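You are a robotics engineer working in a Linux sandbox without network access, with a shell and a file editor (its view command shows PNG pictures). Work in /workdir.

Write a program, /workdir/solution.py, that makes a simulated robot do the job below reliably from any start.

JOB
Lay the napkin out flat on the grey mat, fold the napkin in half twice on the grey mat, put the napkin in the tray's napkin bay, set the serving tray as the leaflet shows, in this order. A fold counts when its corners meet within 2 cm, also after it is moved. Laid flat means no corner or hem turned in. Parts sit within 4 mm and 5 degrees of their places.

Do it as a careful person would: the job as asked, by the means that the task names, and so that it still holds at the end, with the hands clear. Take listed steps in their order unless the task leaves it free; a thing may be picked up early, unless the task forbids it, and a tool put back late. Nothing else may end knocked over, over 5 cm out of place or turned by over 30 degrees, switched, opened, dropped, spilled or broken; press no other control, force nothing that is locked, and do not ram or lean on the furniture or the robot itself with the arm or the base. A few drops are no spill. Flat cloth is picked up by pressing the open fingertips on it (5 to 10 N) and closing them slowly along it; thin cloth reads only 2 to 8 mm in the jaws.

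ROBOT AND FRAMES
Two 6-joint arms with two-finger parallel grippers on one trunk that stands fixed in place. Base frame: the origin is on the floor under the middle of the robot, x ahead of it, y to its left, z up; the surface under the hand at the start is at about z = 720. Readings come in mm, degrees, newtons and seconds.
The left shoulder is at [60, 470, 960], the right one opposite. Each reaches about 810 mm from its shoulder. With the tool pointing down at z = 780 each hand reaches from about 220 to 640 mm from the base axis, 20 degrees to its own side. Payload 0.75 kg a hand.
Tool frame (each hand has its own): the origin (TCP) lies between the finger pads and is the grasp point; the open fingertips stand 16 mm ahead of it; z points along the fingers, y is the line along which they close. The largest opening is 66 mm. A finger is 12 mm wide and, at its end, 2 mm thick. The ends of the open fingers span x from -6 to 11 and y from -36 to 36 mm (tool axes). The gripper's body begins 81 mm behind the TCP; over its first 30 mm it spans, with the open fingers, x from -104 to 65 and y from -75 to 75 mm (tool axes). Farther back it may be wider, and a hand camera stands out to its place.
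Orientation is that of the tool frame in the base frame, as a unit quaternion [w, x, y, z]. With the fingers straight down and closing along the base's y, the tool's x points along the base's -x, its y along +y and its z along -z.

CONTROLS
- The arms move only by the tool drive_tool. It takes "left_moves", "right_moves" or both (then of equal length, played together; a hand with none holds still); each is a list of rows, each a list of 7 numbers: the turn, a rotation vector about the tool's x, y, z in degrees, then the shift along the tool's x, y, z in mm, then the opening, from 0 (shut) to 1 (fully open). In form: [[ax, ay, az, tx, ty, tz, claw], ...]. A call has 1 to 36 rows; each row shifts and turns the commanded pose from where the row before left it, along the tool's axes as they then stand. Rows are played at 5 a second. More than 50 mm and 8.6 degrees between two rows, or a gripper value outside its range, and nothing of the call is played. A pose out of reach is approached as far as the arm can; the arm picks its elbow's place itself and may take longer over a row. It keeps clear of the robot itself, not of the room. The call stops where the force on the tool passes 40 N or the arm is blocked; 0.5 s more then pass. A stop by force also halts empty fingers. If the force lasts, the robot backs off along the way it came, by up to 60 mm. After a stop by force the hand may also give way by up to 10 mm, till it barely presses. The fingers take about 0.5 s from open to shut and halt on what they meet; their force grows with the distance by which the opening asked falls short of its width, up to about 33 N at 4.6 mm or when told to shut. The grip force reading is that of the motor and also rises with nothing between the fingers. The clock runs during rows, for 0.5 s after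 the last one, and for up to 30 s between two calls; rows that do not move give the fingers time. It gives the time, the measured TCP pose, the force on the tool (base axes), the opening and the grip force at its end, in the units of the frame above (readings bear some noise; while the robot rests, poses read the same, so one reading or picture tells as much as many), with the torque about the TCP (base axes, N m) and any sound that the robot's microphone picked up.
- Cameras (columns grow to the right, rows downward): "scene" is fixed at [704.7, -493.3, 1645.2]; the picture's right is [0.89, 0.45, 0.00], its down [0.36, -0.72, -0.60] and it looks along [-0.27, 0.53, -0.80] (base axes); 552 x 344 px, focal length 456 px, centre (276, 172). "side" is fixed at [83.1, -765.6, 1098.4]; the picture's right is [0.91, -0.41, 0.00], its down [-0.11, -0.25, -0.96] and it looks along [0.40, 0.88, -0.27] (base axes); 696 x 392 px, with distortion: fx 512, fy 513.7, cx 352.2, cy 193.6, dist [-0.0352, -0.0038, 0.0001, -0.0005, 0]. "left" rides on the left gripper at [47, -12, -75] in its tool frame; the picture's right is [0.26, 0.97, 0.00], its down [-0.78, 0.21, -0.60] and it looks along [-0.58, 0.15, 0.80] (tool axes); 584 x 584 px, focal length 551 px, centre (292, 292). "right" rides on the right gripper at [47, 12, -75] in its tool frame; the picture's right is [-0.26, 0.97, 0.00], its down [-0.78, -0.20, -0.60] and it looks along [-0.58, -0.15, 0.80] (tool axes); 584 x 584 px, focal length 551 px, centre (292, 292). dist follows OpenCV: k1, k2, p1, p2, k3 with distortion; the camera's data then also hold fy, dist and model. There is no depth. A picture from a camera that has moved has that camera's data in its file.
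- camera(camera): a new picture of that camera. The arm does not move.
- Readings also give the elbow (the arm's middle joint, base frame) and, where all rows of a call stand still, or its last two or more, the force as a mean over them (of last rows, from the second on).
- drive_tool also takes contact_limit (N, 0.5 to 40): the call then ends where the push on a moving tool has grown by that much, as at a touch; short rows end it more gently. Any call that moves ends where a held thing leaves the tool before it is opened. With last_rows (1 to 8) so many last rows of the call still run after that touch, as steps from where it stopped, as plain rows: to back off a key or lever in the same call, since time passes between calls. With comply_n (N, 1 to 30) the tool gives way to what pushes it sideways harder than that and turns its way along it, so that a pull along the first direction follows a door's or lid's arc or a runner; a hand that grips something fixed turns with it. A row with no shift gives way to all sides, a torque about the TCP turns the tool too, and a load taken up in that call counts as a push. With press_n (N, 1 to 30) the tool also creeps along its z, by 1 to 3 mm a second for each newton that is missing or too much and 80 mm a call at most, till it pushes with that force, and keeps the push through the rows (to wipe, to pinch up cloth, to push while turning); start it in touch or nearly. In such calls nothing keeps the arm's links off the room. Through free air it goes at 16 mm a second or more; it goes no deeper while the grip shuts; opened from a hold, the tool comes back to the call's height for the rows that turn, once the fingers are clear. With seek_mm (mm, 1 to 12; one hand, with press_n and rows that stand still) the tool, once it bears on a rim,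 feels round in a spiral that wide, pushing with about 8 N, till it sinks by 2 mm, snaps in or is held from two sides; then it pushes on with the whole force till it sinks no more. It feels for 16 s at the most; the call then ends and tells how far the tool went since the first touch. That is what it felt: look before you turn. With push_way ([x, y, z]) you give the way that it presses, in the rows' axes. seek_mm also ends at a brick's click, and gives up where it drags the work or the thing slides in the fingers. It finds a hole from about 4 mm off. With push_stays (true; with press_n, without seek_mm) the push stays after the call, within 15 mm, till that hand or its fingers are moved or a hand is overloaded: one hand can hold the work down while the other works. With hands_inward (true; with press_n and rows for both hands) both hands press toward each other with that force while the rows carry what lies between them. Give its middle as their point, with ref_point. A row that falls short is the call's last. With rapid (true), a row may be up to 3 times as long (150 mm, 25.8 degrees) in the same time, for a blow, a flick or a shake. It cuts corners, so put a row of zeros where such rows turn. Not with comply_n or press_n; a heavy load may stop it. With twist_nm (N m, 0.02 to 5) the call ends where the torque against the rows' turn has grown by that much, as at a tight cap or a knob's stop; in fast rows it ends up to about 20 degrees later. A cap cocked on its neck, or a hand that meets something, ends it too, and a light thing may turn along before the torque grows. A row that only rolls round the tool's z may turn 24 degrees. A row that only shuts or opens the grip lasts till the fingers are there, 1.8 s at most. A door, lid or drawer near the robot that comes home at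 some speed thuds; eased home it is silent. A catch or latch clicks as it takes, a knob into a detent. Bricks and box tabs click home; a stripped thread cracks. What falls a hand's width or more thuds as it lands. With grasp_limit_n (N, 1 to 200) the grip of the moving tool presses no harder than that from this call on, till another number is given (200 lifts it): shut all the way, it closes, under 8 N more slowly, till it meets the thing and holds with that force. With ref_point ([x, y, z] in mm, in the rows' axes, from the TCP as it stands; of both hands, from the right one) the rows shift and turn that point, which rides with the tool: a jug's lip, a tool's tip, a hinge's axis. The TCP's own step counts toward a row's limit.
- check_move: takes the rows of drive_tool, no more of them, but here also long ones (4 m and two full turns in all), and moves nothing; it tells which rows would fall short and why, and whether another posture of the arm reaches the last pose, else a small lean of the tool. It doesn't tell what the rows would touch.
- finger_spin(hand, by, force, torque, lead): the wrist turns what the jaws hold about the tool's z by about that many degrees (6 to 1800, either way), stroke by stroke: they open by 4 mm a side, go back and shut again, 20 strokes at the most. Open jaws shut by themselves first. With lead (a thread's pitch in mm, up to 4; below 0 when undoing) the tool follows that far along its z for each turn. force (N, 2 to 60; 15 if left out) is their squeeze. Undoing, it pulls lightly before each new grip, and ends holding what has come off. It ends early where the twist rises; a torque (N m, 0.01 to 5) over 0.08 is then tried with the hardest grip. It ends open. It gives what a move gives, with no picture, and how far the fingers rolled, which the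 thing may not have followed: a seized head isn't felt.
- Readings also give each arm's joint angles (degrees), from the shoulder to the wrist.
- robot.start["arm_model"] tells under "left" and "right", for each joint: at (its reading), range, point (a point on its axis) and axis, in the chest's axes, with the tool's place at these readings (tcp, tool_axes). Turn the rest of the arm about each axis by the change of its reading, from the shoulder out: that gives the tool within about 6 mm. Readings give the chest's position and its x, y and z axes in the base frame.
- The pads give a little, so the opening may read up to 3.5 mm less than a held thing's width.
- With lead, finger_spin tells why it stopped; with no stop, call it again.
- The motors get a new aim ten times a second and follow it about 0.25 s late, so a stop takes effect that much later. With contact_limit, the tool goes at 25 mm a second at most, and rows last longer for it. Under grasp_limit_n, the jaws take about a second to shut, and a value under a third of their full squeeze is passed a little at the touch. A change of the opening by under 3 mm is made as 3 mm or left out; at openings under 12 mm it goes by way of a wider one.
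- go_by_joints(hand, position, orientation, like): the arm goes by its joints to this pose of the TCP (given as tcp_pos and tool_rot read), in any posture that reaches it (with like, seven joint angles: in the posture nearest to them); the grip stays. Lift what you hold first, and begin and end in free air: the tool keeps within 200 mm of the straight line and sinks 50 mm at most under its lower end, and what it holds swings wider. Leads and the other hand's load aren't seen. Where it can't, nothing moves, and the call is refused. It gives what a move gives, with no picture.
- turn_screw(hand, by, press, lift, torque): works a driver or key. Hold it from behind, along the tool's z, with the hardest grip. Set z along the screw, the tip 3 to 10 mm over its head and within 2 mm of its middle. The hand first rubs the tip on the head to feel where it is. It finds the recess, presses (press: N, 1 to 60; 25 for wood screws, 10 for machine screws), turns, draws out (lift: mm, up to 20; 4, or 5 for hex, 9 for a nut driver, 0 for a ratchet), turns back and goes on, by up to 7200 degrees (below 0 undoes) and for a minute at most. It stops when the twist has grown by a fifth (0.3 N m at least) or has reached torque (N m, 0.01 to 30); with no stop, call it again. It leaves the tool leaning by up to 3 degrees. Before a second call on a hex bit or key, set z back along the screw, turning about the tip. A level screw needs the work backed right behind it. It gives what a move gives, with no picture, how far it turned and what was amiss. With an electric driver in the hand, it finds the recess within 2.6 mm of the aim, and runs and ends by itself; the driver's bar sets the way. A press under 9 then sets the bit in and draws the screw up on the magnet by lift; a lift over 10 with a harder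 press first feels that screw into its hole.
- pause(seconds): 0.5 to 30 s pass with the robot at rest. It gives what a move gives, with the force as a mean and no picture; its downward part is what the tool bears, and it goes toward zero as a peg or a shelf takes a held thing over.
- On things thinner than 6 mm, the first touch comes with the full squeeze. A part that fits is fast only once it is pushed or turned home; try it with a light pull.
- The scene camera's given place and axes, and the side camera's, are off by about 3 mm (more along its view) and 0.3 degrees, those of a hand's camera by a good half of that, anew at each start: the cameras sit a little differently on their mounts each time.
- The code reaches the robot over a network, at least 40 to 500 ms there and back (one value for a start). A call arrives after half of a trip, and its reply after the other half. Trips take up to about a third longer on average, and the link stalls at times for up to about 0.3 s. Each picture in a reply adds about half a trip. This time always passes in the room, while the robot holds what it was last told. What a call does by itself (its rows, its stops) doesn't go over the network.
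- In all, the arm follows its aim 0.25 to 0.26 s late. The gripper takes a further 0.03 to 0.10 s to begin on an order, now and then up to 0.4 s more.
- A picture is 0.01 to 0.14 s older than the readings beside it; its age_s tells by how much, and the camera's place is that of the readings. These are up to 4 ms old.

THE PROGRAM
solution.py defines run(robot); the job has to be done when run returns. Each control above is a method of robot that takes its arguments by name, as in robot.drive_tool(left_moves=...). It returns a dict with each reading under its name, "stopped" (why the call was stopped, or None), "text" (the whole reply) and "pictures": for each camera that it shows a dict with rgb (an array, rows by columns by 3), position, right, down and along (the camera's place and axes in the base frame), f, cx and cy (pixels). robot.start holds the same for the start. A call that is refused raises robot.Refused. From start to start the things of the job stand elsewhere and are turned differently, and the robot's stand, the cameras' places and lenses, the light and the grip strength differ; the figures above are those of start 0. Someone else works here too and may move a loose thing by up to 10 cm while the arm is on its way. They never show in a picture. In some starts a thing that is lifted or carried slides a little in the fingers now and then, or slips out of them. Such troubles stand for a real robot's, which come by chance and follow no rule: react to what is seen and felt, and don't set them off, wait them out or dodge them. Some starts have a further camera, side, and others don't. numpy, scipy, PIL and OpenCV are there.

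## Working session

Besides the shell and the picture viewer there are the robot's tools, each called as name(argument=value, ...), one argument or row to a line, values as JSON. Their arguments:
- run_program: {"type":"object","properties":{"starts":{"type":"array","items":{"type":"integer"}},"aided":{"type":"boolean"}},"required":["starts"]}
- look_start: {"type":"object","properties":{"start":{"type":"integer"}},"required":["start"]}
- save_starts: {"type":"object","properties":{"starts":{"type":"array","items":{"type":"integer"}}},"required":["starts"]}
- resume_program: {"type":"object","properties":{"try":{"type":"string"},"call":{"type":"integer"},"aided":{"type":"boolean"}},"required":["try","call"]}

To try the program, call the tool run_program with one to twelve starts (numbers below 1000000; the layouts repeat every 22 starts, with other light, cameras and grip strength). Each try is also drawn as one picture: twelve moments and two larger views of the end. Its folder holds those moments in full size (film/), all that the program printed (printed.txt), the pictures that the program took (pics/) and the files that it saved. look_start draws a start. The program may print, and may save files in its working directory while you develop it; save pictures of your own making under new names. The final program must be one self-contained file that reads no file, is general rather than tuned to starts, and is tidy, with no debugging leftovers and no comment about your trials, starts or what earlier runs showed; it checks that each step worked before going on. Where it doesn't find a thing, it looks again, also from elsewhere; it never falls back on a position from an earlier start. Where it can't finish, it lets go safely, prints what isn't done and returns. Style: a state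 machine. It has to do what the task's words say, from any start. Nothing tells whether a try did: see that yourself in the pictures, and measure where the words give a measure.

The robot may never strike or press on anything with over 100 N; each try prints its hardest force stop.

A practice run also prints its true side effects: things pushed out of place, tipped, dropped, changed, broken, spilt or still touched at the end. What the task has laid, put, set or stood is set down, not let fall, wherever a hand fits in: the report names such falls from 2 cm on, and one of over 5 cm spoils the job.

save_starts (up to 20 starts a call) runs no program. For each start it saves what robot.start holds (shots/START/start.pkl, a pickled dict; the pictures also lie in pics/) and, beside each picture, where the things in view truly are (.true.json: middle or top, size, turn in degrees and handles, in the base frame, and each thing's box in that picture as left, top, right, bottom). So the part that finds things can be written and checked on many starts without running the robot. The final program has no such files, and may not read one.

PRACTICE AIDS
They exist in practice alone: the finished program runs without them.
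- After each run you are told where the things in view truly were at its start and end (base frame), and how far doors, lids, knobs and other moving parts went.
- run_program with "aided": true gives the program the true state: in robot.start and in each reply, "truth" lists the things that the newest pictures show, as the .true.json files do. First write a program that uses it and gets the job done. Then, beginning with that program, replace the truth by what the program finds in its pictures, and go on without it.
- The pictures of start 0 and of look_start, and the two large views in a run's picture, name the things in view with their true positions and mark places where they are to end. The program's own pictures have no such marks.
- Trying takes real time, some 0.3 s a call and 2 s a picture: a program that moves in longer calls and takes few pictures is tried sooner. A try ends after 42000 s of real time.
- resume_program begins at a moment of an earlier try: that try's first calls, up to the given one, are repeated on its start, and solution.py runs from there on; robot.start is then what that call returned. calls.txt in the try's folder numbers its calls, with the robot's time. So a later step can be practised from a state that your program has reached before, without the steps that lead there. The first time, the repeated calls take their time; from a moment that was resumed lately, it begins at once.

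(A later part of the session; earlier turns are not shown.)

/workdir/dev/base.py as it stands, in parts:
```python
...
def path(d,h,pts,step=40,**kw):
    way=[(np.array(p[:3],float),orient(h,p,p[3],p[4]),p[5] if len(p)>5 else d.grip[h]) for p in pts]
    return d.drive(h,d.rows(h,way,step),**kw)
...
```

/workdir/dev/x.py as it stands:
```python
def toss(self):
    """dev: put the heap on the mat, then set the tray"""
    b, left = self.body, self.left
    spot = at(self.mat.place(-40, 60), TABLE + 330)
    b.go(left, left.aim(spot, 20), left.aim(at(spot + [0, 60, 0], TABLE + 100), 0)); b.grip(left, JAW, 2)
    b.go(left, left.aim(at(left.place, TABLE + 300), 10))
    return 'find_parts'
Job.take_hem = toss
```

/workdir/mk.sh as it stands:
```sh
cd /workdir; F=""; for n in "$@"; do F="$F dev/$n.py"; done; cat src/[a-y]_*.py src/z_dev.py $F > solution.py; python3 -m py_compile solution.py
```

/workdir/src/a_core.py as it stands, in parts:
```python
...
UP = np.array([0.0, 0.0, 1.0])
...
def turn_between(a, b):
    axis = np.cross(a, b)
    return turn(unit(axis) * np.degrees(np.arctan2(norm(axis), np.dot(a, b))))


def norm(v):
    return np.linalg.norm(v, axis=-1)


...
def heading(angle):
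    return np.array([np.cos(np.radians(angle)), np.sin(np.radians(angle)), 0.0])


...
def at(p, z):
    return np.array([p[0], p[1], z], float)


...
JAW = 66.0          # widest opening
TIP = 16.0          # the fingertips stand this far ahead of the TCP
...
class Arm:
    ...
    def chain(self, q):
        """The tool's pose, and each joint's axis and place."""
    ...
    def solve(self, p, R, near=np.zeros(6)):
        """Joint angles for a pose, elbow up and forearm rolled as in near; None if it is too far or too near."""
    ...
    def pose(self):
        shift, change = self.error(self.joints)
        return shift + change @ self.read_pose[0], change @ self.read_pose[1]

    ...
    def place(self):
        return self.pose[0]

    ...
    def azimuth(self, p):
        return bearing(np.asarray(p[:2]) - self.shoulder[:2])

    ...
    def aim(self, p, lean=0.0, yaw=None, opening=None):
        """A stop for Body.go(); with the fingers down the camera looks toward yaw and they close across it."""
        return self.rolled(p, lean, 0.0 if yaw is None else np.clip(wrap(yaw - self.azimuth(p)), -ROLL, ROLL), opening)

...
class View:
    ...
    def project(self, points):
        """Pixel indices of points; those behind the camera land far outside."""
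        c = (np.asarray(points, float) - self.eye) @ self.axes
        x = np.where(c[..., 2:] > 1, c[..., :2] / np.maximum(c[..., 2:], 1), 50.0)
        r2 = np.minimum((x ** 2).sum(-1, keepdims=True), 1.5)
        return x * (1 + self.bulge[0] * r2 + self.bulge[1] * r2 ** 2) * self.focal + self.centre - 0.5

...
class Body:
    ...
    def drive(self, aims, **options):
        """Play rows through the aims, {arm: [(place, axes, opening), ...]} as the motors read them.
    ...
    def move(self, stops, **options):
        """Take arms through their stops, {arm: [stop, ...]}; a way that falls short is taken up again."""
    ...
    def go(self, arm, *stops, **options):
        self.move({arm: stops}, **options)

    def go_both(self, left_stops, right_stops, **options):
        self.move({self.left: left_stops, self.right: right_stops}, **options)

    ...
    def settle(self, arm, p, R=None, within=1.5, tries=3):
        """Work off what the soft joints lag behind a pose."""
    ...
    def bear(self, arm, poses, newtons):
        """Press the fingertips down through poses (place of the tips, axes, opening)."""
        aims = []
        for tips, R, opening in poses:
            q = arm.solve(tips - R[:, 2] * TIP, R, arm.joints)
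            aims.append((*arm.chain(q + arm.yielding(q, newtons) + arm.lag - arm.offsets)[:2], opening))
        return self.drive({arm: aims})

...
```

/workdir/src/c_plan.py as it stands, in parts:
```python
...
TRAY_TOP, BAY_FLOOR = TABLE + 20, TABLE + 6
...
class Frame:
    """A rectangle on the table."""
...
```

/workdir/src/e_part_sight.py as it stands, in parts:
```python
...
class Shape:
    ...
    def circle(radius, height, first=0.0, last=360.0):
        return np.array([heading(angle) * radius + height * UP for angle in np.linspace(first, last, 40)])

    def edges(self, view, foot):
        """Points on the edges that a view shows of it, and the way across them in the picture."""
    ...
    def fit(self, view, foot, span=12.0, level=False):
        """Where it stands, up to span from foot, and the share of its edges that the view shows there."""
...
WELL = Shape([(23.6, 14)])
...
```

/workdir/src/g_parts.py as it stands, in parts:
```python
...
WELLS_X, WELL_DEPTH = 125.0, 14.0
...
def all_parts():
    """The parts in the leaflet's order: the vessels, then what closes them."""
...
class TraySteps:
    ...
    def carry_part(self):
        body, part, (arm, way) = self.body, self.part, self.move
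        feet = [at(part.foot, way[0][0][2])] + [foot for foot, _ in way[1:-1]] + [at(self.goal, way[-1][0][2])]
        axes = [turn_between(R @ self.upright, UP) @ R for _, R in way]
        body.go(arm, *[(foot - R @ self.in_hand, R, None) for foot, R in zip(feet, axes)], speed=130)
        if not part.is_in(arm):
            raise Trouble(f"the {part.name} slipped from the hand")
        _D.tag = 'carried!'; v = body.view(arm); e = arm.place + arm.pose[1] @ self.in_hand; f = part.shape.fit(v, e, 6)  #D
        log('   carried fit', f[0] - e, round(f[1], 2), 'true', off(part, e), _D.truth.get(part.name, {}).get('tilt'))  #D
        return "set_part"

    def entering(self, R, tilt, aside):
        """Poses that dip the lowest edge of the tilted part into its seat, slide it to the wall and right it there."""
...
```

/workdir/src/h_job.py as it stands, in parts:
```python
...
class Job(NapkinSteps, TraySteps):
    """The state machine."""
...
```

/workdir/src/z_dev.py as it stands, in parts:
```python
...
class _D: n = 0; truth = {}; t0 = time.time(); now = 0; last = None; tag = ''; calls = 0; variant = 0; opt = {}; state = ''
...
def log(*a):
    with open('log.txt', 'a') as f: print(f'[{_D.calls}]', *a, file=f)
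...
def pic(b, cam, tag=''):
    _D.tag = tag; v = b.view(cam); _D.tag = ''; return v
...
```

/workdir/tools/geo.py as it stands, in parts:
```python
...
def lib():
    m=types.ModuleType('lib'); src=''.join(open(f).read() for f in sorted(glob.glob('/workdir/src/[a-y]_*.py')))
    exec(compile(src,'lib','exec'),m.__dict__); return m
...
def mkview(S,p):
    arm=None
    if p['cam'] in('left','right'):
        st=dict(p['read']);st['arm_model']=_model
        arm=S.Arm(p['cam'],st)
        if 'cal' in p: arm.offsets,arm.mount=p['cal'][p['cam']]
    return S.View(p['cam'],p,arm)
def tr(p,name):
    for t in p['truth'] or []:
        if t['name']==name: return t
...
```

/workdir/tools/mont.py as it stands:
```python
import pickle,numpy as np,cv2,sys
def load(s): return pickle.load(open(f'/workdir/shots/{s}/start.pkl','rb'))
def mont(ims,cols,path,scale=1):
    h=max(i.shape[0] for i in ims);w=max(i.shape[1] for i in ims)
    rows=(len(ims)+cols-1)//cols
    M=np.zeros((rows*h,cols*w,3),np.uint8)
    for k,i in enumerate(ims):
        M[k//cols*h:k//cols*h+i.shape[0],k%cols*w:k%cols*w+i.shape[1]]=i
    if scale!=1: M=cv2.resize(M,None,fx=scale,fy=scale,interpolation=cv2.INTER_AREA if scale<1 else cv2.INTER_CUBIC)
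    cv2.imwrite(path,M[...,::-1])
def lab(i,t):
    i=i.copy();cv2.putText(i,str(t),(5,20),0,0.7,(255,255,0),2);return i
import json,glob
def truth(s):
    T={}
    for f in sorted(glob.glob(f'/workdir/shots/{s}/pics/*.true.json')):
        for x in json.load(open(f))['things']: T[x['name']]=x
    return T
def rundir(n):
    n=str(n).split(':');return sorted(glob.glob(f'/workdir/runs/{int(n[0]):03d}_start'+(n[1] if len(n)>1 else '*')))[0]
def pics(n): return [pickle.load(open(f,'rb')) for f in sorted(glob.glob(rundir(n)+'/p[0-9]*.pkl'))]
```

```bash
cd /workdir; cat src/e_part_sight.py; cat tools/ft.py; cat tools/geo.py; cat tools/q.py; grep -v -E "found|==" runs/165_start6/log.txt | sed 's/  */ /g' | cut -c1-160 | sed -n 1,60p
```

```text
# ------------------------------------------------ seeing the parts and wells

class Shape:
    """An upright round thing of convex pieces, each a list of (radius, height).

    Rims are circles that show whole from above; bands show only at the front.
    """

    def __init__(self, *pieces, rims=(), bands=()):
        self.pieces, self.rims, self.bands = pieces, rims, bands
        self.profile = np.concatenate(pieces).astype(float)
        self.radius, self.height = self.profile.max(0)

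    @staticmethod
    def circle(radius, height, first=0.0, last=360.0):
        return np.array([heading(angle) * radius + height * UP for angle in np.linspace(first, last, 40)])

    def edges(self, view, foot):
        """Points on the edges that a view shows of it, and the way across them in the picture."""
        curves, hulls, front = [], [], bearing(view.eye - foot)
        for piece in self.pieces:
            rings = np.concatenate([self.circle(*point) for point in piece])
            hull = cv2.convexHull(view.project(foot + rings).astype(np.float32), returnPoints=False).ravel()
            hull = rings[[*hull, hull[0]]]
            run = np.concatenate([[0], np.cumsum(norm(np.diff(hull, axis=0)))])
            curves.append(np.column_stack([np.interp(np.linspace(0, run[-1], 90), run, column) for column in hull.T]))
            hulls.append(view.project(foot + hull).astype(np.float32))
        shown = [cv2.pointPolygonTest(hulls[k - 1], pixel, True) < 2 for k, curve in enumerate(curves) for pixel in view.project(foot + curve)]
        curves += [self.circle(*rim) for rim in self.rims if foot[2] + rim[1] < view.eye[2] - 15]
        curves += [self.circle(*band, front - 70, front + 70)[::2] for band in self.bands]
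        along = np.concatenate([np.gradient(view.project(foot + curve), axis=0) for curve in curves])
        shown += [True] * (len(along) - len(shown))
        return np.concatenate(curves)[shown], unit(along[shown, ::-1] * [1, -1])

    def fit(self, view, foot, span=12.0, level=False):
        """Where it stands, up to span from foot, and the share of its edges that the view shows there."""
        image, free = np.log(view.rgb.astype(np.float32) + 25), view.free()
        for step, count, depths in ((2.0, int(span / 2), 0), (0.9, 3, 3), (0.35, 3, 3), (0.35, 1, 2))[:2 if level else 4]:
            depths = 0 if level else depths
            blur = max(1.0, 0.55 * step * view.focal[0] / norm(foot + self.height * UP - view.eye))
            smooth = cv2.GaussianBlur(image, (0, 0), blur)
            slopes = np.stack(np.gradient(smooth, axis=(1, 0)), -1) * blur * free[..., None, None]
            points, across = self.edges(view, foot)
            shifts = np.mgrid[-count:count + 1, -count:count + 1, -depths:depths + 1].reshape(3, -1).T
            ray = unit(foot + points.mean(0) - view.eye)
            feet = foot + step * shifts @ np.array([[1, 0, 0], [0, 1, 0], 2.5 * ray])
            pixels = view.project(feet[:, None] + points).astype(np.float32)
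            slope = [cv2.remap(slopes[..., axis].copy(), pixels, None, cv2.INTER_LINEAR) * across[:, axis, None] for axis in (0, 1)]
            strength = norm(slope[0] + slope[1])
            best = np.argmax((strength / (strength + 0.12)).sum(1))
            foot, seen = feet[best], sample(free, pixels[best], 0) > 0
        return foot, np.sum(strength[best] > 0.03) / max(seen.sum(), 0.5 * len(seen))

    def agree(self, views, foot):
        """Where the nearest views that have all of it in sight put it on the table, and how much of it they show."""
        bounds = foot + np.concatenate([self.circle(radius + 4, height) for radius, height in self.profile])
        views = [view for view in views if sample(view.free(), view.project(bounds), 0).mean() > 0.9]
        fits = [self.fit(view, foot, 6 + 0.18 * self.height, level=True) for view in sorted(views, key=lambda view: norm(view.eye - foot))[:2]]
        feet, shares = zip(*fits or [(foot, 0)])
        return np.mean(feet, 0), np.mean(shares) - 0.03 * norm(feet[0] - feet[-1]) - 0.1 * (len(fits) < 2)


POT = Shape([(21, 0), (22, 2), (22, 46)], rims=[(22, 46), (17.8, 46)], bands=[(22, 37), (22, 17)])
CRUET = Shape([(21, 0), (22, 2), (22, 58), (12, 76)], [(12, 72), (12, 95)], rims=[(12, 95), (8, 95)], bands=[(22, 40), (22, 16)])
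LID = Shape([(21.8, 7.2), (21.8, 9), (20.5, 10.3)])
STOPPER = Shape([(11.3, 11.7), (11.3, 22.5), (9, 25.5)])
WELL = Shape([(23.6, 14)])
SECTIONS = {POT: (44, 15, 22), CRUET: (52, 0, 21), LID: (11, 0, 21), STOPPER: (20, 0, 11)}  # height and radii of solid colour


def likeness(view, colour):
    """How much each pixel looks that colour, from 0 to 1."""
    rgb = balanced(view)
    r, g, b = np.moveaxis(rgb / (rgb.sum(-1, keepdims=True) + 20), -1, 0)
    if colour == "black":
        light = rgb.mean(-1) / np.percentile(rgb.mean(-1), 80)
        return np.clip((0.62 - light) / 0.2, 0, 1) * np.clip((0.14 - np.ptp([r, g, b], axis=0)) / 0.06, 0, 1)
    tint = dict(yellow=(np.minimum(g, r) - b - 0.08) / 0.12, blue=(b - g - 0.04) / 0.09, green=(g - np.maximum(r, b) - 0.02) / 0.08)
    return np.clip(tint[colour], 0, 1)


def find_standing(views, colour, shape, allowed):
    """The best places, among the allowed ones, for a thing of that colour and shape to stand on the table."""
    height, inner, outer = SECTIONS[shape]
    points = plan(TABLE + height)
    shown = np.array([view.shows(likeness(view, colour), points) for view in views])
    evidence = np.nansum(shown, 0) / (np.isfinite(shown).sum(0) + 0.3)
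    radii = norm(np.moveaxis(np.mgrid[-18:19, -18:19], 0, -1)) * CELL
    inside, around = (radii >= inner) & (radii <= outer), (radii > outer + 3) & (radii < outer + 10)
    scores = cv2.filter2D(evidence, -1, inside / inside.sum() - 1.3 * around / around.sum())
    scores[~allowed(points)] = -1
    found = []
    for _ in range(3):
        cell = np.unravel_index(scores.argmax(), scores.shape)
        found.append((scores[cell], at(points[cell], TABLE)))
        scores[norm(points - points[cell]) < 40] = -1
    return found
# overlay fits: ft.py run tag [max]
import sys;sys.path.insert(0,'/workdir/tools')
from geo import *
S=lib(); P=[p for p in pics(sys.argv[1]) if p['tag'] in sys.argv[2].split(',')]; off=np.array(eval(sys.argv[3])); ims=[]
for p in P:
    v=mkview(S,p); c=[(S.norm(v.project(np.array(tr(p,q.name)['centre'])+off)-292),q.name,q) for q in S.all_parts() if tr(p,q.name)]
    q=min(c,key=lambda x:x[0]+S.norm(np.array(tr(p,x[1])['centre'])-v.eye))[2]; f0=np.array(tr(p,q.name)['centre'])+off-q.height/2*S.UP
    f,sh=q.shape.fit(v,f0,8); print(p['tag'],q.name,f-f0,round(sh,2)); im=p['rgb'].copy()
    for u in v.project(f+q.shape.edges(v,f)[0]): cv2.circle(im,tuple(int(x) for x in u),2,(255,0,0),-1)
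    ims.append(im[::-1,::-1])
mont(ims[:10],5,'/workdir/view/m.png',0.55)
import sys;sys.path.insert(0,'/workdir/tools')
from mont import *
from scipy.spatial.transform import Rotation as Rot
from scipy.optimize import least_squares
np.set_printoptions(suppress=True,precision=2,linewidth=200)
def camR(p):
    R=np.array([p['right'],p['down'],p['along']]).T
    u,_,vt=np.linalg.svd(R); return u@vt
def proj(p,X,R=None,C=None):
    R=camR(p) if R is None else R; C=p['position'] if C is None else C
    c=(np.atleast_2d(X)-C)@R
    x=c[:,:2]/c[:,2:]
    if 'dist' in p:
        k=p['dist'];r2=(x**2).sum(1,keepdims=True);x=x*(1+k[0]*r2+k[1]*r2**2)
    return x*[p['f'],p.get('fy',p['f'])]+[p['cx'],p['cy']]
def circ(c,r,n=40):
    a=np.linspace(0,2*np.pi,n);return np.c_[c[0]+r*np.cos(a),c[1]+r*np.sin(a),np.full(n,c[2])]
def trayT(t):
    a=np.radians(t['yaw']+90);R=np.array([[np.cos(a),-np.sin(a),0],[np.sin(a),np.cos(a),0],[0,0,1]])
    return lambda X:np.atleast_2d(X)@R.T+[t['centre'][0],t['centre'][1],0]
def draw(im,p,X,col=(0,255,255),R=None,C=None,s=1):
    R_=camR(p) if R is None else R; C_=p['position'] if C is None else C
    if (((X-C_)@R_)[:,2]<10).any(): return
    u=proj(p,X,R,C)
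    cv2.polylines(im,[np.round((u*s-0.5)*16).astype(np.int32)],False,col,1,cv2.LINE_AA,4)
def overlay(p,T,R=None,C=None):
    im=p['rgb'].copy();f=trayT(T['serving tray'])
    rect=np.array([[-165,-135,740],[165,-135,740],[165,135,740],[-165,135,740],[-165,-135,740.]])
    for i in range(4): draw(im,p,f(np.linspace(rect[i],rect[i+1],2)),R=R,C=C)
    for k,r,z in [('salt pot',22,766),('oregano pot',22,766),('pepper pot',22,766),('oil cruet',11,815),('blue lid',22,728),('green lid',22,728),('black lid',22,728),('yellow stopper',11.5,744)]:
        draw(im,p,circ([*T[k]['centre'][:2],z],r),R=R,C=C)
    return im
def ortho(p,x0,x1,y0,y1,z,res=1.0,f=None,R=None,C=None):
    xs=np.arange(x1,x0,-res);ys=np.arange(y1,y0,-res)
    X=np.stack([*np.meshgrid(xs,ys,indexing='ij'),np.full((len(xs),len(ys)),float(z))],-1).reshape(-1,3)
    if f: X=f(X)
    u=(proj(p,X,R,C)-0.5).reshape(len(xs),len(ys),2).astype(np.float32)
    return cv2.remap(p['rgb'],u[...,0],u[...,1],cv2.INTER_CUBIC)
def grid(im,x1,y1,res,step=50):
    im=im.copy()
    for x in np.arange(np.floor(x1/step)*step,x1-im.shape[0]*res,-step):
        r=int((x1-x)/res);cv2.line(im,(0,r),(12,r),(0,255,255),1);cv2.putText(im,str(int(x)),(14,r+4),0,0.4,(0,255,255),1)
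    for y in np.arange(np.floor(y1/step)*step,y1-im.shape[1]*res,-step):
        r=int((y1-y)/res);cv2.line(im,(r,0),(r,12),(0,255,255),1);cv2.putText(im,str(int(y)),(r-10,24),0,0.4,(0,255,255),1)
    return im
import types
def lib():
    m=types.ModuleType('lib'); src=''.join(open(f).read() for f in sorted(glob.glob('/workdir/src/[a-y]_*.py')))
    exec(compile(src,'lib','exec'),m.__dict__); return m
_model=load(0)['arm_model']
def mkview(S,p):
    arm=None
    if p['cam'] in('left','right'):
        st=dict(p['read']);st['arm_model']=_model
        arm=S.Arm(p['cam'],st)
        if 'cal' in p: arm.offsets,arm.mount=p['cal'][p['cam']]
    return S.View(p['cam'],p,arm)
def tr(p,name):
    for t in p['truth'] or []:
        if t['name']==name: return t
def marked(S,p):
    v=mkview(S,p);im=p['rgb'].copy();n=tr(p,'napkin')
    if n:
        for k,u in enumerate(v.project(np.array(n['own_corners']))):
            if abs(u).max()<3000:
                cv2.circle(im,tuple(int(x) for x in u),6,(0,255,255),1);cv2.putText(im,str(k),(int(u[0])+7,int(u[1])),0,0.5,(0,255,255),1)
    return im
def vortho(v,x0,x1,y0,y1,z=721,res=1.0):
    xs=np.arange(x1,x0,-res);ys=np.arange(y1,y0,-res)
    X=np.stack([*np.meshgrid(xs,ys,indexing='ij'),np.full((len(xs),len(ys)),float(z))],-1)
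    u=v.project(X).astype(np.float32)
    return cv2.remap(v.rgb,u[...,0],u[...,1],cv2.INTER_CUBIC)
def topview(S,p,box=(250,750,0,600),res=1.0):
    im=grid(vortho(mkview(S,p),*box,721,res),box[1],box[3],res);n=tr(p,'napkin')
    if n:
        for k,c in enumerate(n['own_corners']):
            u=(int((box[3]-c[1])/res),int((box[1]-c[0])/res));cv2.circle(im,u,4,(0,255,255),1);cv2.putText(im,str(k),(u[0]+5,u[1]),0,0.5,(0,255,255),1)
    return im
import re
def survey(S,s,run=101):
    P=pics(f'{run}:{s}'); txt=open(rundir(f'{run}:{s}')+'/printed.txt').read(); L=[l for l in txt.splitlines() if l.startswith('[')]
    cal={n:[np.array(json.loads(x)) for x in re.findall(r'\[.*?\]',l)] for n,l in zip(('left','right'),L)}
    T={}
    for p in P:
        p['cal']=cal
        for t in p['truth']: T[t['name']]=t
    return [mkview(S,p) for p in P if p['cam']!='scene'],T
"""q.py BEGIN "[(run,start,state,k,{opts}),...]" {all} : write plan.json and list the resume calls"""
import sys,glob,json,os,shutil
Q=[]
for r,s,st,k,*o in eval(sys.argv[2]):
    f=sorted(glob.glob(f'/workdir/runs/{r:03d}_start{s}/s[0-9]*_{st}.pkl'))[k]; Q.append(dict(start=s,state=f,**({'begin':sys.argv[1]} if sys.argv[1]!='-' else {}),**(o[0] if o else {})))
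    print(f'{r:03d}_start{s}',int(os.path.basename(f)[1:5]))
json.dump(dict(all=eval(sys.argv[3]) if len(sys.argv)>3 else {'troubles':0},queue=Q),open('/workdir/plan.json','w')); shutil.rmtree('/workdir/var'); os.mkdir('/workdir/var')
[165] options {'troubles': 1, 'start': 6, 'state': '/workdir/runs/110_start6/s0165_hand_over_hem.pkl', 'begin': 'find_parts'}
[175] tray [0. 0. 0.] 0.5
[185] move salt pot right lean 25 rolls (0, 0) cost 8 rise 46 to [525.4 13.9 726. ]
[187] inspect right 41 [525.4 13.9 726. ] -> [-3.6 2.9 0. ] 1.0
[189] part 55 [19.5 -2.5 -7.2] 0.16 [-26.5 -13.5 -7.2]
[190] !! take_part the salt pot is not where it was
[200] tray [0. 0. 0.] 0.0
[210] move salt pot right lean 25 rolls (0, 0) cost 10 rise 36 to [525.4 13.9 726. ]
[212] inspect right 41 [525.4 13.9 726. ] -> [-4. 3.1 0. ] 1.0
[214] part 55 [-0. 0.6 1.6] 0.95 [10.5 0. 1.6]
[217] part 0 [ 0.5 0.1 -0.8] 0.85 [11. 0.2 0.8]
[219] grasp w 43.1 in hand [16.2 -1.3 40.8] want [14.1 -0.1 39.8]
[224] over [-0.6 -2.1 6.9]
[225] over [ 0.7 -0.6 6.7]
[226] over [1.4 1.2 6.4]
[227] over [1.2 1.3 5.2]
[228] down [-1.5 -0.2 0.9] [-4.2 -5.9 3.2]
[229] borne [-0.6 0.3 0.8] [1.1 0.6 7.4]
[229] set [-0.4 0.3 0.8]
[233] inspect right 41 [521. 17.3 726.8] -> [-1.3 -0.4 1.4] 0.9
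[233] check salt pot [-1.7 -0.2 2.2] 0.9 ('TRUE', array([ -4.4, 3.1, -14. ]), 'tilt', 0, [385.0, -20.0])
[233] move oregano pot right lean 15 rolls (0, 0) cost 2 rise 46 to [526.5 -49.5 726. ]
[235] inspect right 33 [526.5 -49.5 726. ] -> [-4.4 1.6 0. ] 1.0
[237] part 55 [1.3 0.7 1.1] 0.97 [11.2 1.7 1.1]
[240] part 0 [ 0.2 0.3 -0.6] 0.92 [11.4 2. 0.5]
[242] grasp w 42.6 in hand [ 9.4 0.1 42.1] want [ 8.4 0. 41.9]
[247] over [-0.2 -0.2 7.7]
[248] over [0.6 0.7 6.3]
[249] over [0.2 0.2 5.8]
[250] over [-1.1 0.7 4.3]
[251] down [ 2. 3.8 14.6] [-5.1 -5.3 13.2]
[252] borne [ 2.2 4. 14.6] [-1.8 -1.2 11.7]
[253] STOP drive_tool stopped in row 3 (right hand): it sank and bears again, or is held from two sides; the commanded pose is now t
[253] sought [-2.2 -2.6 8.6] [-1.4 -0.9 8.1] 
[253] set [-2.1 -2.4 8.6]
[257] inspect right 33 [520. -50.2 734.6] -> [ 3.3 0.4 -6.7] 0.94
[257] check oregano pot [ 1.1 -2. 1.9] 0.94 ('TRUE', array([ -1.5, -0.5, -14. ]), 'tilt', 0, [385.0, -20.0])
[257] move pepper pot right lean 15 rolls (-20, 0) cost 6 rise 46 to [ 527.6 -112.8 726. ]
[259] inspect right 33 [ 527.6 -112.8 726. ] -> [-3.1 1.1 0. ] 1.0
[261] part 55 [1.6 0.4 0.7] 0.95 [12.1 2.5 0.7]
[264] part 0 [-0.4 0. 0. ] 0.88 [11.8 2.5 0.7]
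[266] grasp w 43.3 in hand [10.3 0.3 41.2] want [ 8.6 0.1 41.9]
[271] over [-0.1 1. 8.4]
[272] over [1. 1.7 8.8]
[273] over [ 1.3 -0.1 7.2]
[274] over [ 0.3 -1. 3.5]
[275] down [ 0.7 -0.4 1.3] [-0.4 -1.5 6.3]
[276] borne [ 0.8 -0.4 1.4] [-6.9 -5.8 7.5]
[276] set [ 0.9 -0.4 1.4]
[280] inspect right 33 [ 525.4 -112. 727.4] -> [0.5 0.6 0. ] 0.97
[280] check pepper pot [1.4 0.2 1.4] 0.97 ('TRUE', array([ -0.6, 0.8, -14. ]), 'tilt', 0, [385.0, -20.0])
[280] move oil cruet right lean 40 rolls (0, 0) cost 10 rise 86 to [524.3 77.2 726. ]
[282] inspect right 45 [524.3 77.2 726. ] -> [-3.8 4.2 -1. ] 1.0
[284] part 55 [0.9 0.1 1.1] 0.85 [12.4 -0. 1.6]
[288] part 0 [-0.3 -0.1 -0.3] 0.63 [12.1 -0.1 1.4]
[289] !! take_part the oil cruet is not where it was
```

```bash
cd /workdir; cat > tools/wf.py <<'E'
# well + held part in the same picture: wf.py run:start ...
import sys;sys.path.insert(0,'/workdir/tools')
from geo import *
import pickle
S=lib(); ims=[]
for r in sys.argv[1:]:
    P=pics(r)
    for k,p in enumerate(P):
        if p['tag'] not in('carried!',): continue
        v=mkview(S,p); tray=tr(p,'serving tray')
        if not tray: continue
        q=min([q for q in S.all_parts() if tr(p,q.name)],key=lambda q:S.norm(np.array(tr(p,q.name)['centre'])-v.arm.place))
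        f0=np.array(tr(p,q.name)['centre'])-q.height/2*S.UP
        f,sh=q.shape.fit(v,f0,12)
        w0=S.Frame(tray['centre'],tray['yaw']+90,(1,1)).place(125,q.seat,726)
        if S.norm((w0-f0)[:2])>30: continue
        w,ws=S.WELL.fit(v,w0+f-f0,6)
        print(r,q.name,'pot-truth',f-f0,round(sh,2),'well-truth',w-w0,round(ws,2),'pot-well seen',f-w,'true',f0-w0)
        im=p['rgb'].copy()
        for u in v.project(f+q.shape.edges(v,f)[0]): cv2.circle(im,tuple(int(x) for x in u),1,(255,0,0),-1)
        for u in v.project(w+S.WELL.edges(v,w)[0]): cv2.circle(im,tuple(int(x) for x in u),1,(0,255,0),-1)
        ims.append(im[::-1,::-1])
mont(ims[:8],4,'/workdir/view/m.png',0.8)
E
python3 tools/wf.py 168:0 168:3 168:9 168:10 168:12 168:18
```

```text
168:0 salt pot pot-truth [-2.05 -3.52  2.49] 0.9 well-truth [-2.05 -5.46  6.4 ] 0.62 pot-well seen [-3.96  1.43 20.09] true [-3.96 -0.51 24.  ]
168:3 salt pot pot-truth [-3.55 -0.01 -1.18] 0.88 well-truth [0.78 5.47 8.3 ] 0.02 pot-well seen [-3.02 -5.44 67.52] true [ 1.32  0.04 77.  ]
168:3 oregano pot pot-truth [-2.71  0.38 -0.93] 0.93 well-truth [ 6.39  5.62 -6.16] 0.38 pot-well seen [-8.05 -8.15 43.23] true [ 1.05 -2.91 38.  ]
168:9 salt pot pot-truth [ 0.93  1.08 -4.02] 0.79 well-truth [  7.52   5.8  -10.16] 0.22 pot-well seen [-6.59 -6.92 47.14] true [ 0.  -2.2 41. ]
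168:10 salt pot pot-truth [ 0.73 -0.   -1.02] 0.9 well-truth [ 3.5  -1.01 -8.6 ] 0.5 pot-well seen [-3.03  0.52 48.58] true [-0.26 -0.49 41.  ]
168:12 salt pot pot-truth [ 6.02  7.53 -0.26] 0.79 well-truth [14.53 13.94 -3.17] 0.09 pot-well seen [-6.2  -9.36 37.91] true [ 2.32 -2.96 35.  ]
168:18 salt pot pot-truth [1.65 5.36 1.01] 0.91 well-truth [ 5.19  6.5  10.28] 0.51 pot-well seen [-4.96  1.5  19.73] true [-1.42  2.64 29.  ]
```

View /workdir/view/m.png

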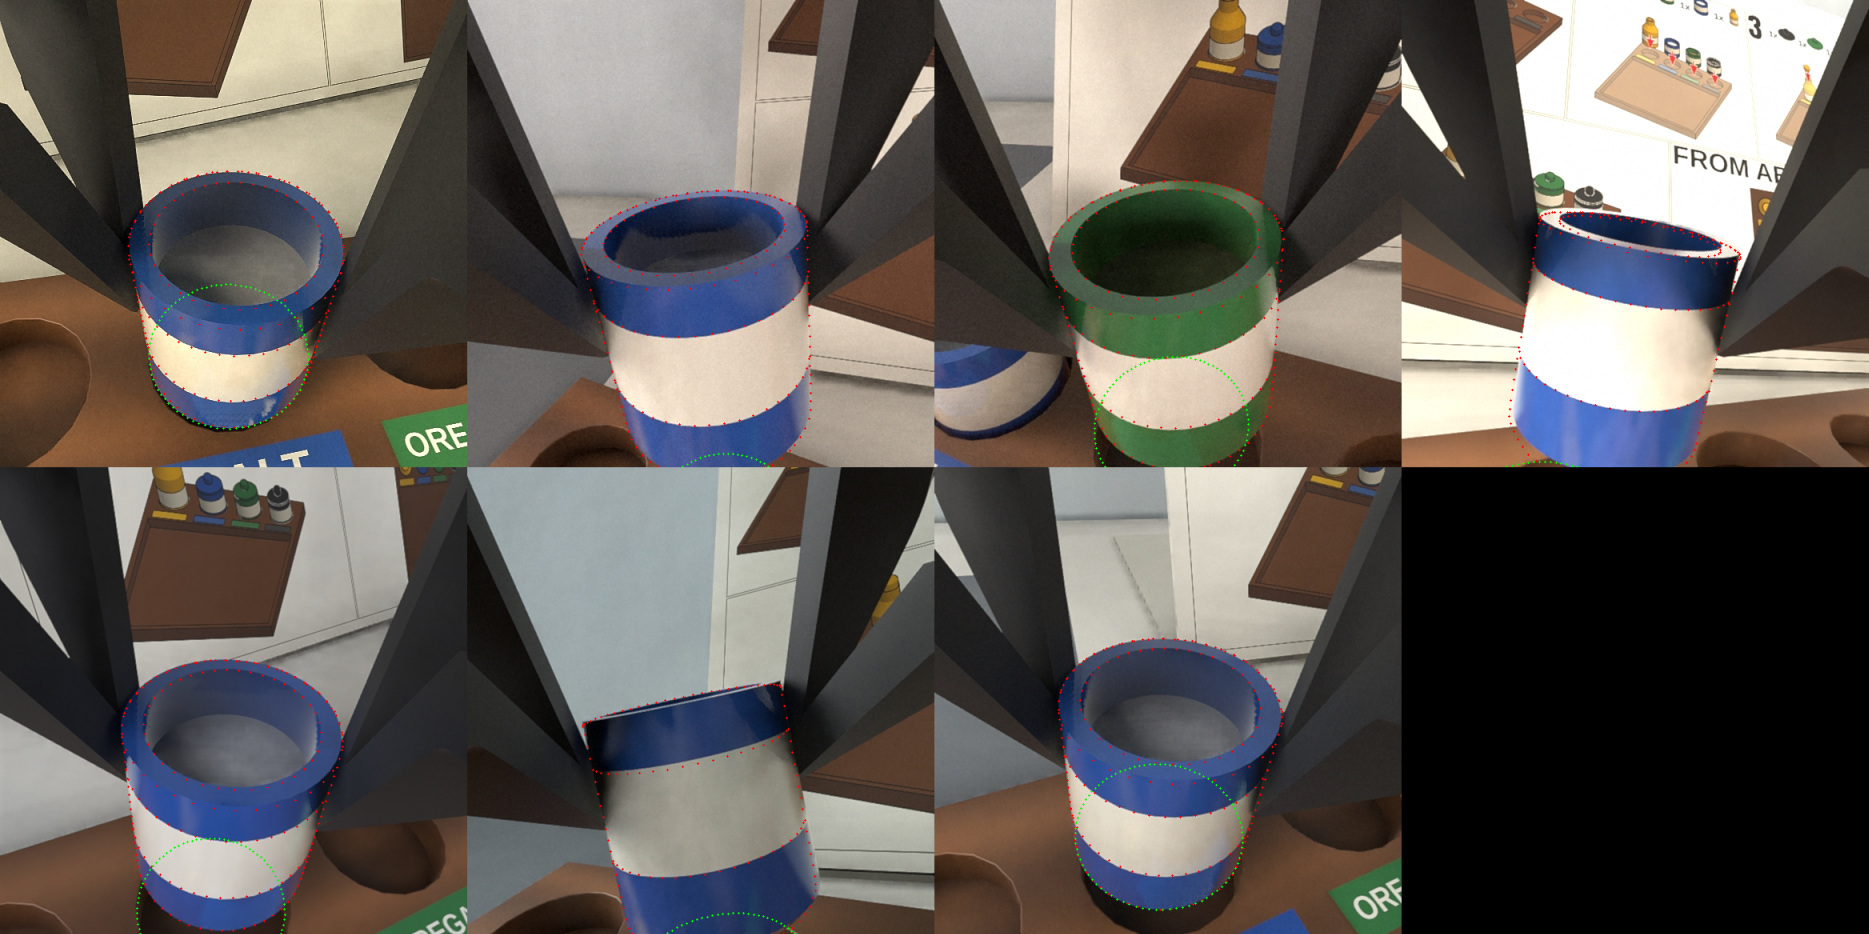

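```bash
cd /workdir; cp dev/x.py dev/toss.py; cat >> dev/x.py <<'E'

def trace(self, tag):
    part, arm = self.part, self.move[0]
    pic(self.body, arm, 'tr')
    p, R = arm.pose
    out = heading(arm.azimuth(self.goal)); B = np.array([out, np.cross(UP, out), UP])
    t, tray = _D.truth[part.name], _D.truth['serving tray']
    up = R @ self.upright
    w = Frame(tray['centre'], tray['yaw'] + 90, (1, 1)).place(WELLS_X, part.seat, TRAY_TOP)
    log('   tr', tag, 'est foot-rim', B @ (p + R @ self.in_hand - self.goal - part.depth * UP), 'tilt', np.degrees(B @ up)[:2], 'F', B @ arm.force,
        '| true', B @ (np.array(t['centre']) - up * part.height / 2 - w), t['tilt'], tray['centre'][:2], tray['yaw'])
def set_trace(self):
    body, part, (arm, way) = self.body, self.part, self.move
    R = turn_between(way[-1][1] @ self.upright, UP) @ way[-1][1]
    trace(self, 'carried')
    for tilt in (-10, 0):
        poses = self.entering(R, tilt, np.zeros(3))
        (first, R0) = poses[0]
        body.go(arm, (first + 11 * UP, R0, None), speed=80)
        for _ in range(7):
            if norm((arm.place - first)[:2]) < 1.1 and arm.place[2] < first[2] + 8: break
            body.settle(arm, at(first, min(first[2] + 5, max(arm.place[2] - 1, first[2] + 3))), R0, within=0.5, tries=1)
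        trace(self, 'over')
        arm.lag = arm.solve(*arm.command, arm.joints) - arm.solve(*arm.read_pose, arm.joints); log('   lag', arm.lag)
        for k in range(0, len(poses), 2):
            body.bear(arm, [(p + R_[:, 2] * TIP, R_, 0) for p, R_ in poses[k:k + 2]], 1)
            trace(self, k)
        body.go(arm, (arm.place + 25 * UP, arm.pose[1], None), speed=80)
    return None
Job.set_trace = set_trace
E
sh mk.sh main x; python3 tools/q.py set_trace "[(168,10,'set_part',0,{}),(168,0,'set_part',0,{})]" "{'troubles':0}"
```

```text
168_start10 71
168_start0 73
```

resume_program(
  try="168_start10",
  call=71,
  aided=true,
)

```text
start 10: the program ran to its end; ended at 139 s after 30 calls; force stops 0; side effects: table salt is still touched; picture: runs/169_start10/film.png
truly, at the start (base frame, mm): napkin middle [393.0, 200.0, 747.0], its own corners [[318.0, 310.0, 727.0], [327.0, 138.0, 727.0], [386.0, 191.0, 797.0], [496.0, 282.0, 727.0]], 21% lying open; grey mat top [518.0, 570.0, 720.0], turned -90.0 degrees; tray's napkin bay top [384.0, 209.0, 726.0], turned -98.0 degrees; serving tray middle [423.0, 203.0, 730.0], turned -98.0 degrees; oil cruet middle [350.0, -143.0, 767.0], turned 151.0 degrees; yellow stopper middle [411.0, -47.0, 733.0], turned -2.0 degrees; salt pot middle [269.0, -73.0, 743.0], turned 100.0 degrees; blue lid middle [573.0, -166.0, 732.0], turned -26.0 degrees; oregano pot middle [427.0, -177.0, 743.0], turned 14.0 degrees; green lid middle [478.0, -9.0, 732.0], turned 55.0 degrees; pepper pot middle [255.0, -151.0, 743.0], turned -120.0 degrees; black lid middle [566.0, -64.0, 732.0], turned -8.0 degrees; brown carton back wall middle [368.0, -665.0, 731.0], turned to 178.0 degrees (shut 90.0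, open 0.0); brown carton back top flap middle [454.0, -665.0, 731.0], turned to 0.0 degrees (shut 90.0, open 0.0); brown carton right wall middle [368.0, -700.0, 724.0], turned to 2.0 degrees (shut 90.0, open 0.0); brown carton back bottom flap middle [281.0, -665.0, 731.0], turned to 0.0 degrees (shut 90.0, open 0.0)
truly, at the end (base frame, mm): napkin middle [494.0, 617.0, 730.0], its own corners [[435.0, 672.0, 722.0], [508.0, 674.0, 721.0], [455.0, 371.0, 723.0], [522.0, 569.0, 722.0]], 35% lying open; grey mat top [518.0, 570.0, 720.0], turned -90.0 degrees; tray's napkin bay top [384.0, 209.0, 726.0], turned -98.0 degrees; serving tray middle [424.0, 203.0, 730.0], turned -98.0 degrees; oil cruet middle [350.0, -143.0, 767.0], turned 151.0 degrees; yellow stopper middle [411.0, -47.0, 733.0], turned -2.0 degrees; salt pot middle [552.0, 215.0, 769.0], turned -179.0 degrees; blue lid middle [573.0, -166.0, 732.0], turned -26.0 degrees; oregano pot middle [427.0, -177.0, 743.0], turned 14.0 degrees; green lid middle [478.0, -9.0, 732.0], turned 55.0 degrees; pepper pot middle [255.0, -151.0, 743.0], turned -120.0 degrees; black lid middle [566.0, -64.0, 732.0], turned -8.0 degrees; tray leaflet middle [766.0, 28.0, 853.0], turned -89.0 degrees; brown carton left bottom flap middle [285.0, -490.0, 728.0], turned to 0.0 degrees (shut 90.0, open 0.0); olive oil tin middle [312.0, -325.0, 740.0], turned 0.0 degrees; brown carton left wall middle [368.0, -490.0, 728.0], turned to 2.0 degrees (shut 90.0, open 0.0)
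truly, parts that move: brown carton back wall turns from 90 (shut) to 0 (open) degrees: 178 at the start, 178 to 178 on the way, 178 at the end; brown carton back top flap turns from 90 (shut) to 0 (open) degrees: 0 at the start, 0 to 0 on the way, 0 at the end; brown carton right wall turns from 90 (shut) to 0 (open) degrees: 2 at the start, 2 to 2 on the way, 2 at the end; brown carton back bottom flap turns from 90 (shut) to 0 (open) degrees: 0 at the start, 0 to 0 on the way, 0 at the end; brown carton left bottom flap turns from 90 (shut) to 0 (open) degrees: 0 at the start, 0 to 0 on the way, 0 at the end; brown carton left wall turns from 90 (shut) to 0 (open) degrees: 2 at the start, 2 to 2 on the way, 2 at the end; brown carton front bottom flap turns from 90 (shut) to 0 (open) degrees: 0 at the start, 0 to 0 on the way, 0 at the end
```

resume_program(
  try="168_start0",
  call=73,
  aided=true,
)

```text
start 0: the program ran to its end; ended at 161 s after 29 calls; force stops 0; side effects: table salt is still touched; picture: runs/170_start0/film.png
truly, at the start (base frame, mm): napkin middle [333.0, 119.0, 747.0], its own corners [[267.0, 235.0, 727.0], [263.0, 62.0, 727.0], [325.0, 111.0, 797.0], [442.0, 194.0, 727.0]], 21% lying open; grey mat top [468.0, 520.0, 720.0], turned -90.0 degrees; serving tray middle [363.0, 120.0, 730.0], turned -102.0 degrees; oil cruet middle [547.0, -129.0, 767.0], turned -163.0 degrees; yellow stopper middle [545.0, -200.0, 733.0], turned -137.0 degrees; salt pot middle [290.0, -90.0, 743.0], turned 93.0 degrees; blue lid middle [442.0, -228.0, 732.0], turned -61.0 degrees; oregano pot middle [417.0, -126.0, 743.0], turned -5.0 degrees; green lid middle [299.0, -188.0, 732.0], turned -81.0 degrees; pepper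 pot middle [219.0, -120.0, 743.0], turned 157.0 degrees; black lid middle [228.0, -198.0, 732.0], turned -110.0 degrees; caper jar middle [393.0, -375.0, 753.0], turned -90.0 degrees; olive oil tin middle [262.0, -375.0, 740.0], turned 0.0 degrees; sea salt box middle [483.0, -370.0, 740.0], turned -86.0 degrees; tray leaflet middle [732.0, -8.0, 853.0], turned -90.0 degrees
truly, at the end (base frame, mm): napkin middle [445.0, 594.0, 737.0], its own corners [[456.0, 730.0, 755.0], [466.0, 631.0, 720.0], [445.0, 392.0, 721.0], [413.0, 496.0, 727.0]], 25% lying open; grey mat top [468.0, 520.0, 720.0], turned -90.0 degrees; tray's napkin bay top [326.0, 127.0, 726.0], turned -102.0 degrees; serving tray middle [366.0, 118.0, 730.0], turned -102.0 degrees; oil cruet middle [547.0, -129.0, 767.0], turned -163.0 degrees; yellow stopper middle [545.0, -200.0, 733.0], turned -137.0 degrees; salt pot middle [491.0, 125.0, 767.0], turned 101.0 degrees; blue lid middle [442.0, -228.0, 732.0], turned -61.0 degrees; oregano pot middle [417.0, -126.0, 743.0], turned -5.0 degrees; green lid middle [299.0, -188.0, 732.0], turned -81.0 degrees; pepper pot middle [219.0, -120.0, 743.0], turned 157.0 degrees; black lid middle [228.0, -198.0, 732.0], turned -110.0 degrees; tray leaflet middle [732.0, -8.0, 853.0], turned -90.0 degrees; caper jar middle [393.0, -375.0, 753.0], turned -90.0 degrees; olive oil tin middle [262.0, -375.0, 740.0], turned 0.0 degrees; brown carton left top flap middle [400.0, -540.0, 728.0], turned to 0.0 degrees (shut 90.0, open 0.0)
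truly, parts that move: brown carton left top flap turns from 90 (shut) to 0 (open) degrees: 0 at the start, 0 to 0 on the way, 0 at the end
```

```bash
cd /workdir; for r in 169_start10 170_start0; do cat runs/$r/log.txt | sed 's/  */ /g' | cut -c1-200; done
```

```text
[71] options {'troubles': 0, 'start': 10, 'state': '/workdir/runs/168_start10/s0071_set_part.pkl', 'begin': 'set_trace'}
[71] == set_trace t=0 real=0
[72] tr carried est foot-rim [-1.8 -0.5 29.4] tilt [0.3 0. ] F [-0.6 0.1 1.6] | true [ 1.2 -1. 27. ] 1 [423.0, 203.0] -98.0
[76] tr over est foot-rim [ 3.2 -1.1 5.3] tilt [-9.2 3.6] F [11.1 0.3 -5.2] | true [ 5. -2.4 3.3] 10 [423.0, 203.0] -98.0
[76] lag [-0. -1.8 0.8 0.1 -1. -0.1]
[78] tr 0 est foot-rim [4.1 0.4 5. ] tilt [-9.9 3.2] F [ 4.9 0.4 -2.9] | true [ 6.6 -0.5 3.4] 10 [423.0, 203.0] -98.0
[80] tr 2 est foot-rim [4.9 0.4 5. ] tilt [-10.2 3.3] F [ 6.3 1.5 -2.1] | true [ 6.8 -0.5 3.4] 11 [423.0, 203.0] -98.0
[82] tr 4 est foot-rim [ 1. -0.2 1.4] tilt [-9.9 3.4] F [ 7.6 0.4 -4.7] | true [ 3.5 -1. -0.6] 10 [423.0, 203.0] -98.0
[84] tr 6 est foot-rim [-2.4 0.3 -1.8] tilt [-10. 3.1] F [12.3 -0.5 -6.3] | true [-0. -0.5 -3.6] 10 [423.0, 203.0] -98.0
[86] tr 8 est foot-rim [-0.9 1.8 5.5] tilt [-6.2 1.5] F [-8.4 -0.1 0.4] | true [1.1 1.5 3.1] 6 [423.0, 203.0] -98.0
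[88] tr 10 est foot-rim [0.9 1.3 2.5] tilt [-1.6 0. ] F [-9. 0.3 0.6] | true [3.3 0.8 0. ] 2 [423.0, 203.0] -98.0
[90] tr 12 est foot-rim [2.7 1.7 1.8] tilt [-1.8 -0.1] F [-9.4 -0.2 2.8] | true [4.7 0.4 0. ] 2 [423.0, 203.0] -98.0
[92] tr 14 est foot-rim [2.8 1.7 1.7] tilt [-1.8 -0.1] F [-8.1 0.9 4.8] | true [4.7 0.4 0. ] 2 [423.0, 203.0] -98.0
[96] tr over est foot-rim [-0.3 -0.5 2. ] tilt [0.1 0. ] F [-7.7 -1.2 1. ] | true [ 2.7 -1.4 0. ] 1 [423.0, 203.0] -98.0
[96] lag [ 0.1 0. -0.3 -0.1 -0.4 0.2]
[98] tr 0 est foot-rim [ 3.6 -1. 1.5] tilt [-0.8 0.2] F [-9.7 -0.8 13. ] | true [ 4.4 -1.9 0. ] 1 [424.0, 203.0] -98.0
[100] tr 2 est foot-rim [ 6.6 -0.9 1. ] tilt [-1.6 0.1] F [-13.4 0.5 18.9] | true [ 6.9 -1.9 0. ] 1 [424.0, 203.0] -98.0
[101] == end t=138.6 real=39
[73] options {'troubles': 0, 'start': 0, 'state': '/workdir/runs/168_start0/s0073_set_part.pkl', 'begin': 'set_trace'}
[73] == set_trace t=0 real=0
[74] tr carried est foot-rim [-5.7 -1.9 12. ] tilt [1.8 0.1] F [-1.2 -0.3 -4.4] | true [-3.5 -2.9 10. ] 2 [363.0, 120.0] -102.0
[77] tr over est foot-rim [ 3.2 -0.9 6. ] tilt [-10.1 0.1] F [11.1 -0.5 -4.3] | true [ 4.2 -1.8 4.4] 9 [363.0, 120.0] -102.0
[77] lag [-0.1 -1.7 0.7 -0.4 -0.8 0.2]
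[79] tr 0 est foot-rim [ 5.9 -0.5 7.5] tilt [-10.8 -0. ] F [ 7.3 0.5 -1.8] | true [ 7.3 -2.1 5.4] 10 [363.0, 120.0] -102.0
[81] tr 2 est foot-rim [ 6.3 -0.4 7.4] tilt [-10.9 0.1] F [ 6. -0.1 -1.5] | true [ 8.2 -1.5 5.4] 10 [363.0, 120.0] -102.0
[83] tr 4 est foot-rim [ 1.9 -0.5 2.4] tilt [-10.7 0. ] F [ 7. 0. -2.9] | true [ 3.1 -1.6 1.4] 10 [363.0, 120.0] -102.0
[85] tr 6 est foot-rim [-1.5 0.3 -1.1] tilt [-10.7 0. ] F [11.7 0.7 -4.9] | true [-0.4 -0.6 -2.6] 10 [363.0, 120.0] -102.0
[87] tr 8 est foot-rim [-0.3 0.1 5.8] tilt [-6.6 0. ] F [-8.9 -0.5 0.7] | true [ 2.2 -1. 4.2] 6 [362.0, 121.0] -102.0
[89] tr 10 est foot-rim [1.7 0.4 3.1] tilt [-1.5 -0.1] F [-9.3 -0.6 1.6] | true [ 5.2 -0.8 2. ] 1 [362.0, 121.0] -102.0
[91] tr 12 est foot-rim [1.7 0.5 0.8] tilt [-1.3 -0.2] F [-12.8 -1.4 2.4] | true [ 5.1 -0.7 -1. ] 1 [362.0, 121.0] -102.0
[93] tr 14 est foot-rim [2.7 0.4 1.2] tilt [-1.3 -0.2] F [-12.5 -0.2 6. ] | true [ 4.5 0. -1. ] 1 [363.0, 120.0] -102.0
[97] tr over est foot-rim [ 0.1 -0.1 1.6] tilt [ 0.1 -0. ] F [-8.3 0.1 1.2] | true [ 2.3 -1.3 0. ] 1 [363.0, 120.0] -102.0
[97] lag [-0. 0.2 -0.1 -0.2 -0.6 0.2]
[99] tr 0 est foot-rim [ 3.2 -0.2 0.1] tilt [-0.5 -0. ] F [-9.9 -1.2 14.4] | true [ 3.4 -0.7 -1. ] 1 [364.0, 119.0] -102.0
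[101] tr 2 est foot-rim [ 5.6 0.2 -2.4] tilt [-1. 0.1] F [-10.1 -0.1 14.6] | true [ 0.7 1.2 -3. ] 5 [367.0, 117.0] -103.0
[102] == end t=161.2 real=44
```

```bash
cd /workdir; cat > dev/x.py <<'E'
def ident(self):
    b = self.body; rng = np.random.default_rng(1); out = []
    for spot, lean in (((400, 300, 900), 15), ((560, 130, 880), 40), ((300, 400, 900), -5), ((420, 330, 1150), 60)):
        b.go_both([self.left.aim(spot, lean)], [self.right.aim(np.array(spot) * [1, -1, 1], lean)])
        base = {a: a.joints.copy() for a in b.arms}
        for k in range(7):
            sign = np.ones(6) * (-1) ** k if k < 3 else rng.choice([-1, 1], 6)
            q0 = {a: a.joints.copy() for a in b.arms}
            q1 = {a: a.solve(*a.command, a.joints) for a in b.arms}
            steps = 3 if k % 2 else 8
            b.drive({a: [(*a.chain(q1[a] + sign * 2.6 * t)[:2], JAW) for t in np.linspace(0, 1, steps + 1)[1:]] for a in b.arms})
            for a in b.arms:
                lag = a.solve(*a.command, a.joints) - a.solve(*a.read_pose, a.joints)
                out.append((a.name, spot, steps, sign, a.joints - q0[a], lag, a.joints, a.force))
    pickle.dump(out, open('ident.pkl', 'wb'))
    return None
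Job.survey = ident
E
sh mk.sh main x; echo '{"all":{"troubles":0,"real":2400},"queue":[]}' > plan.json
```

```text
(no output)
```

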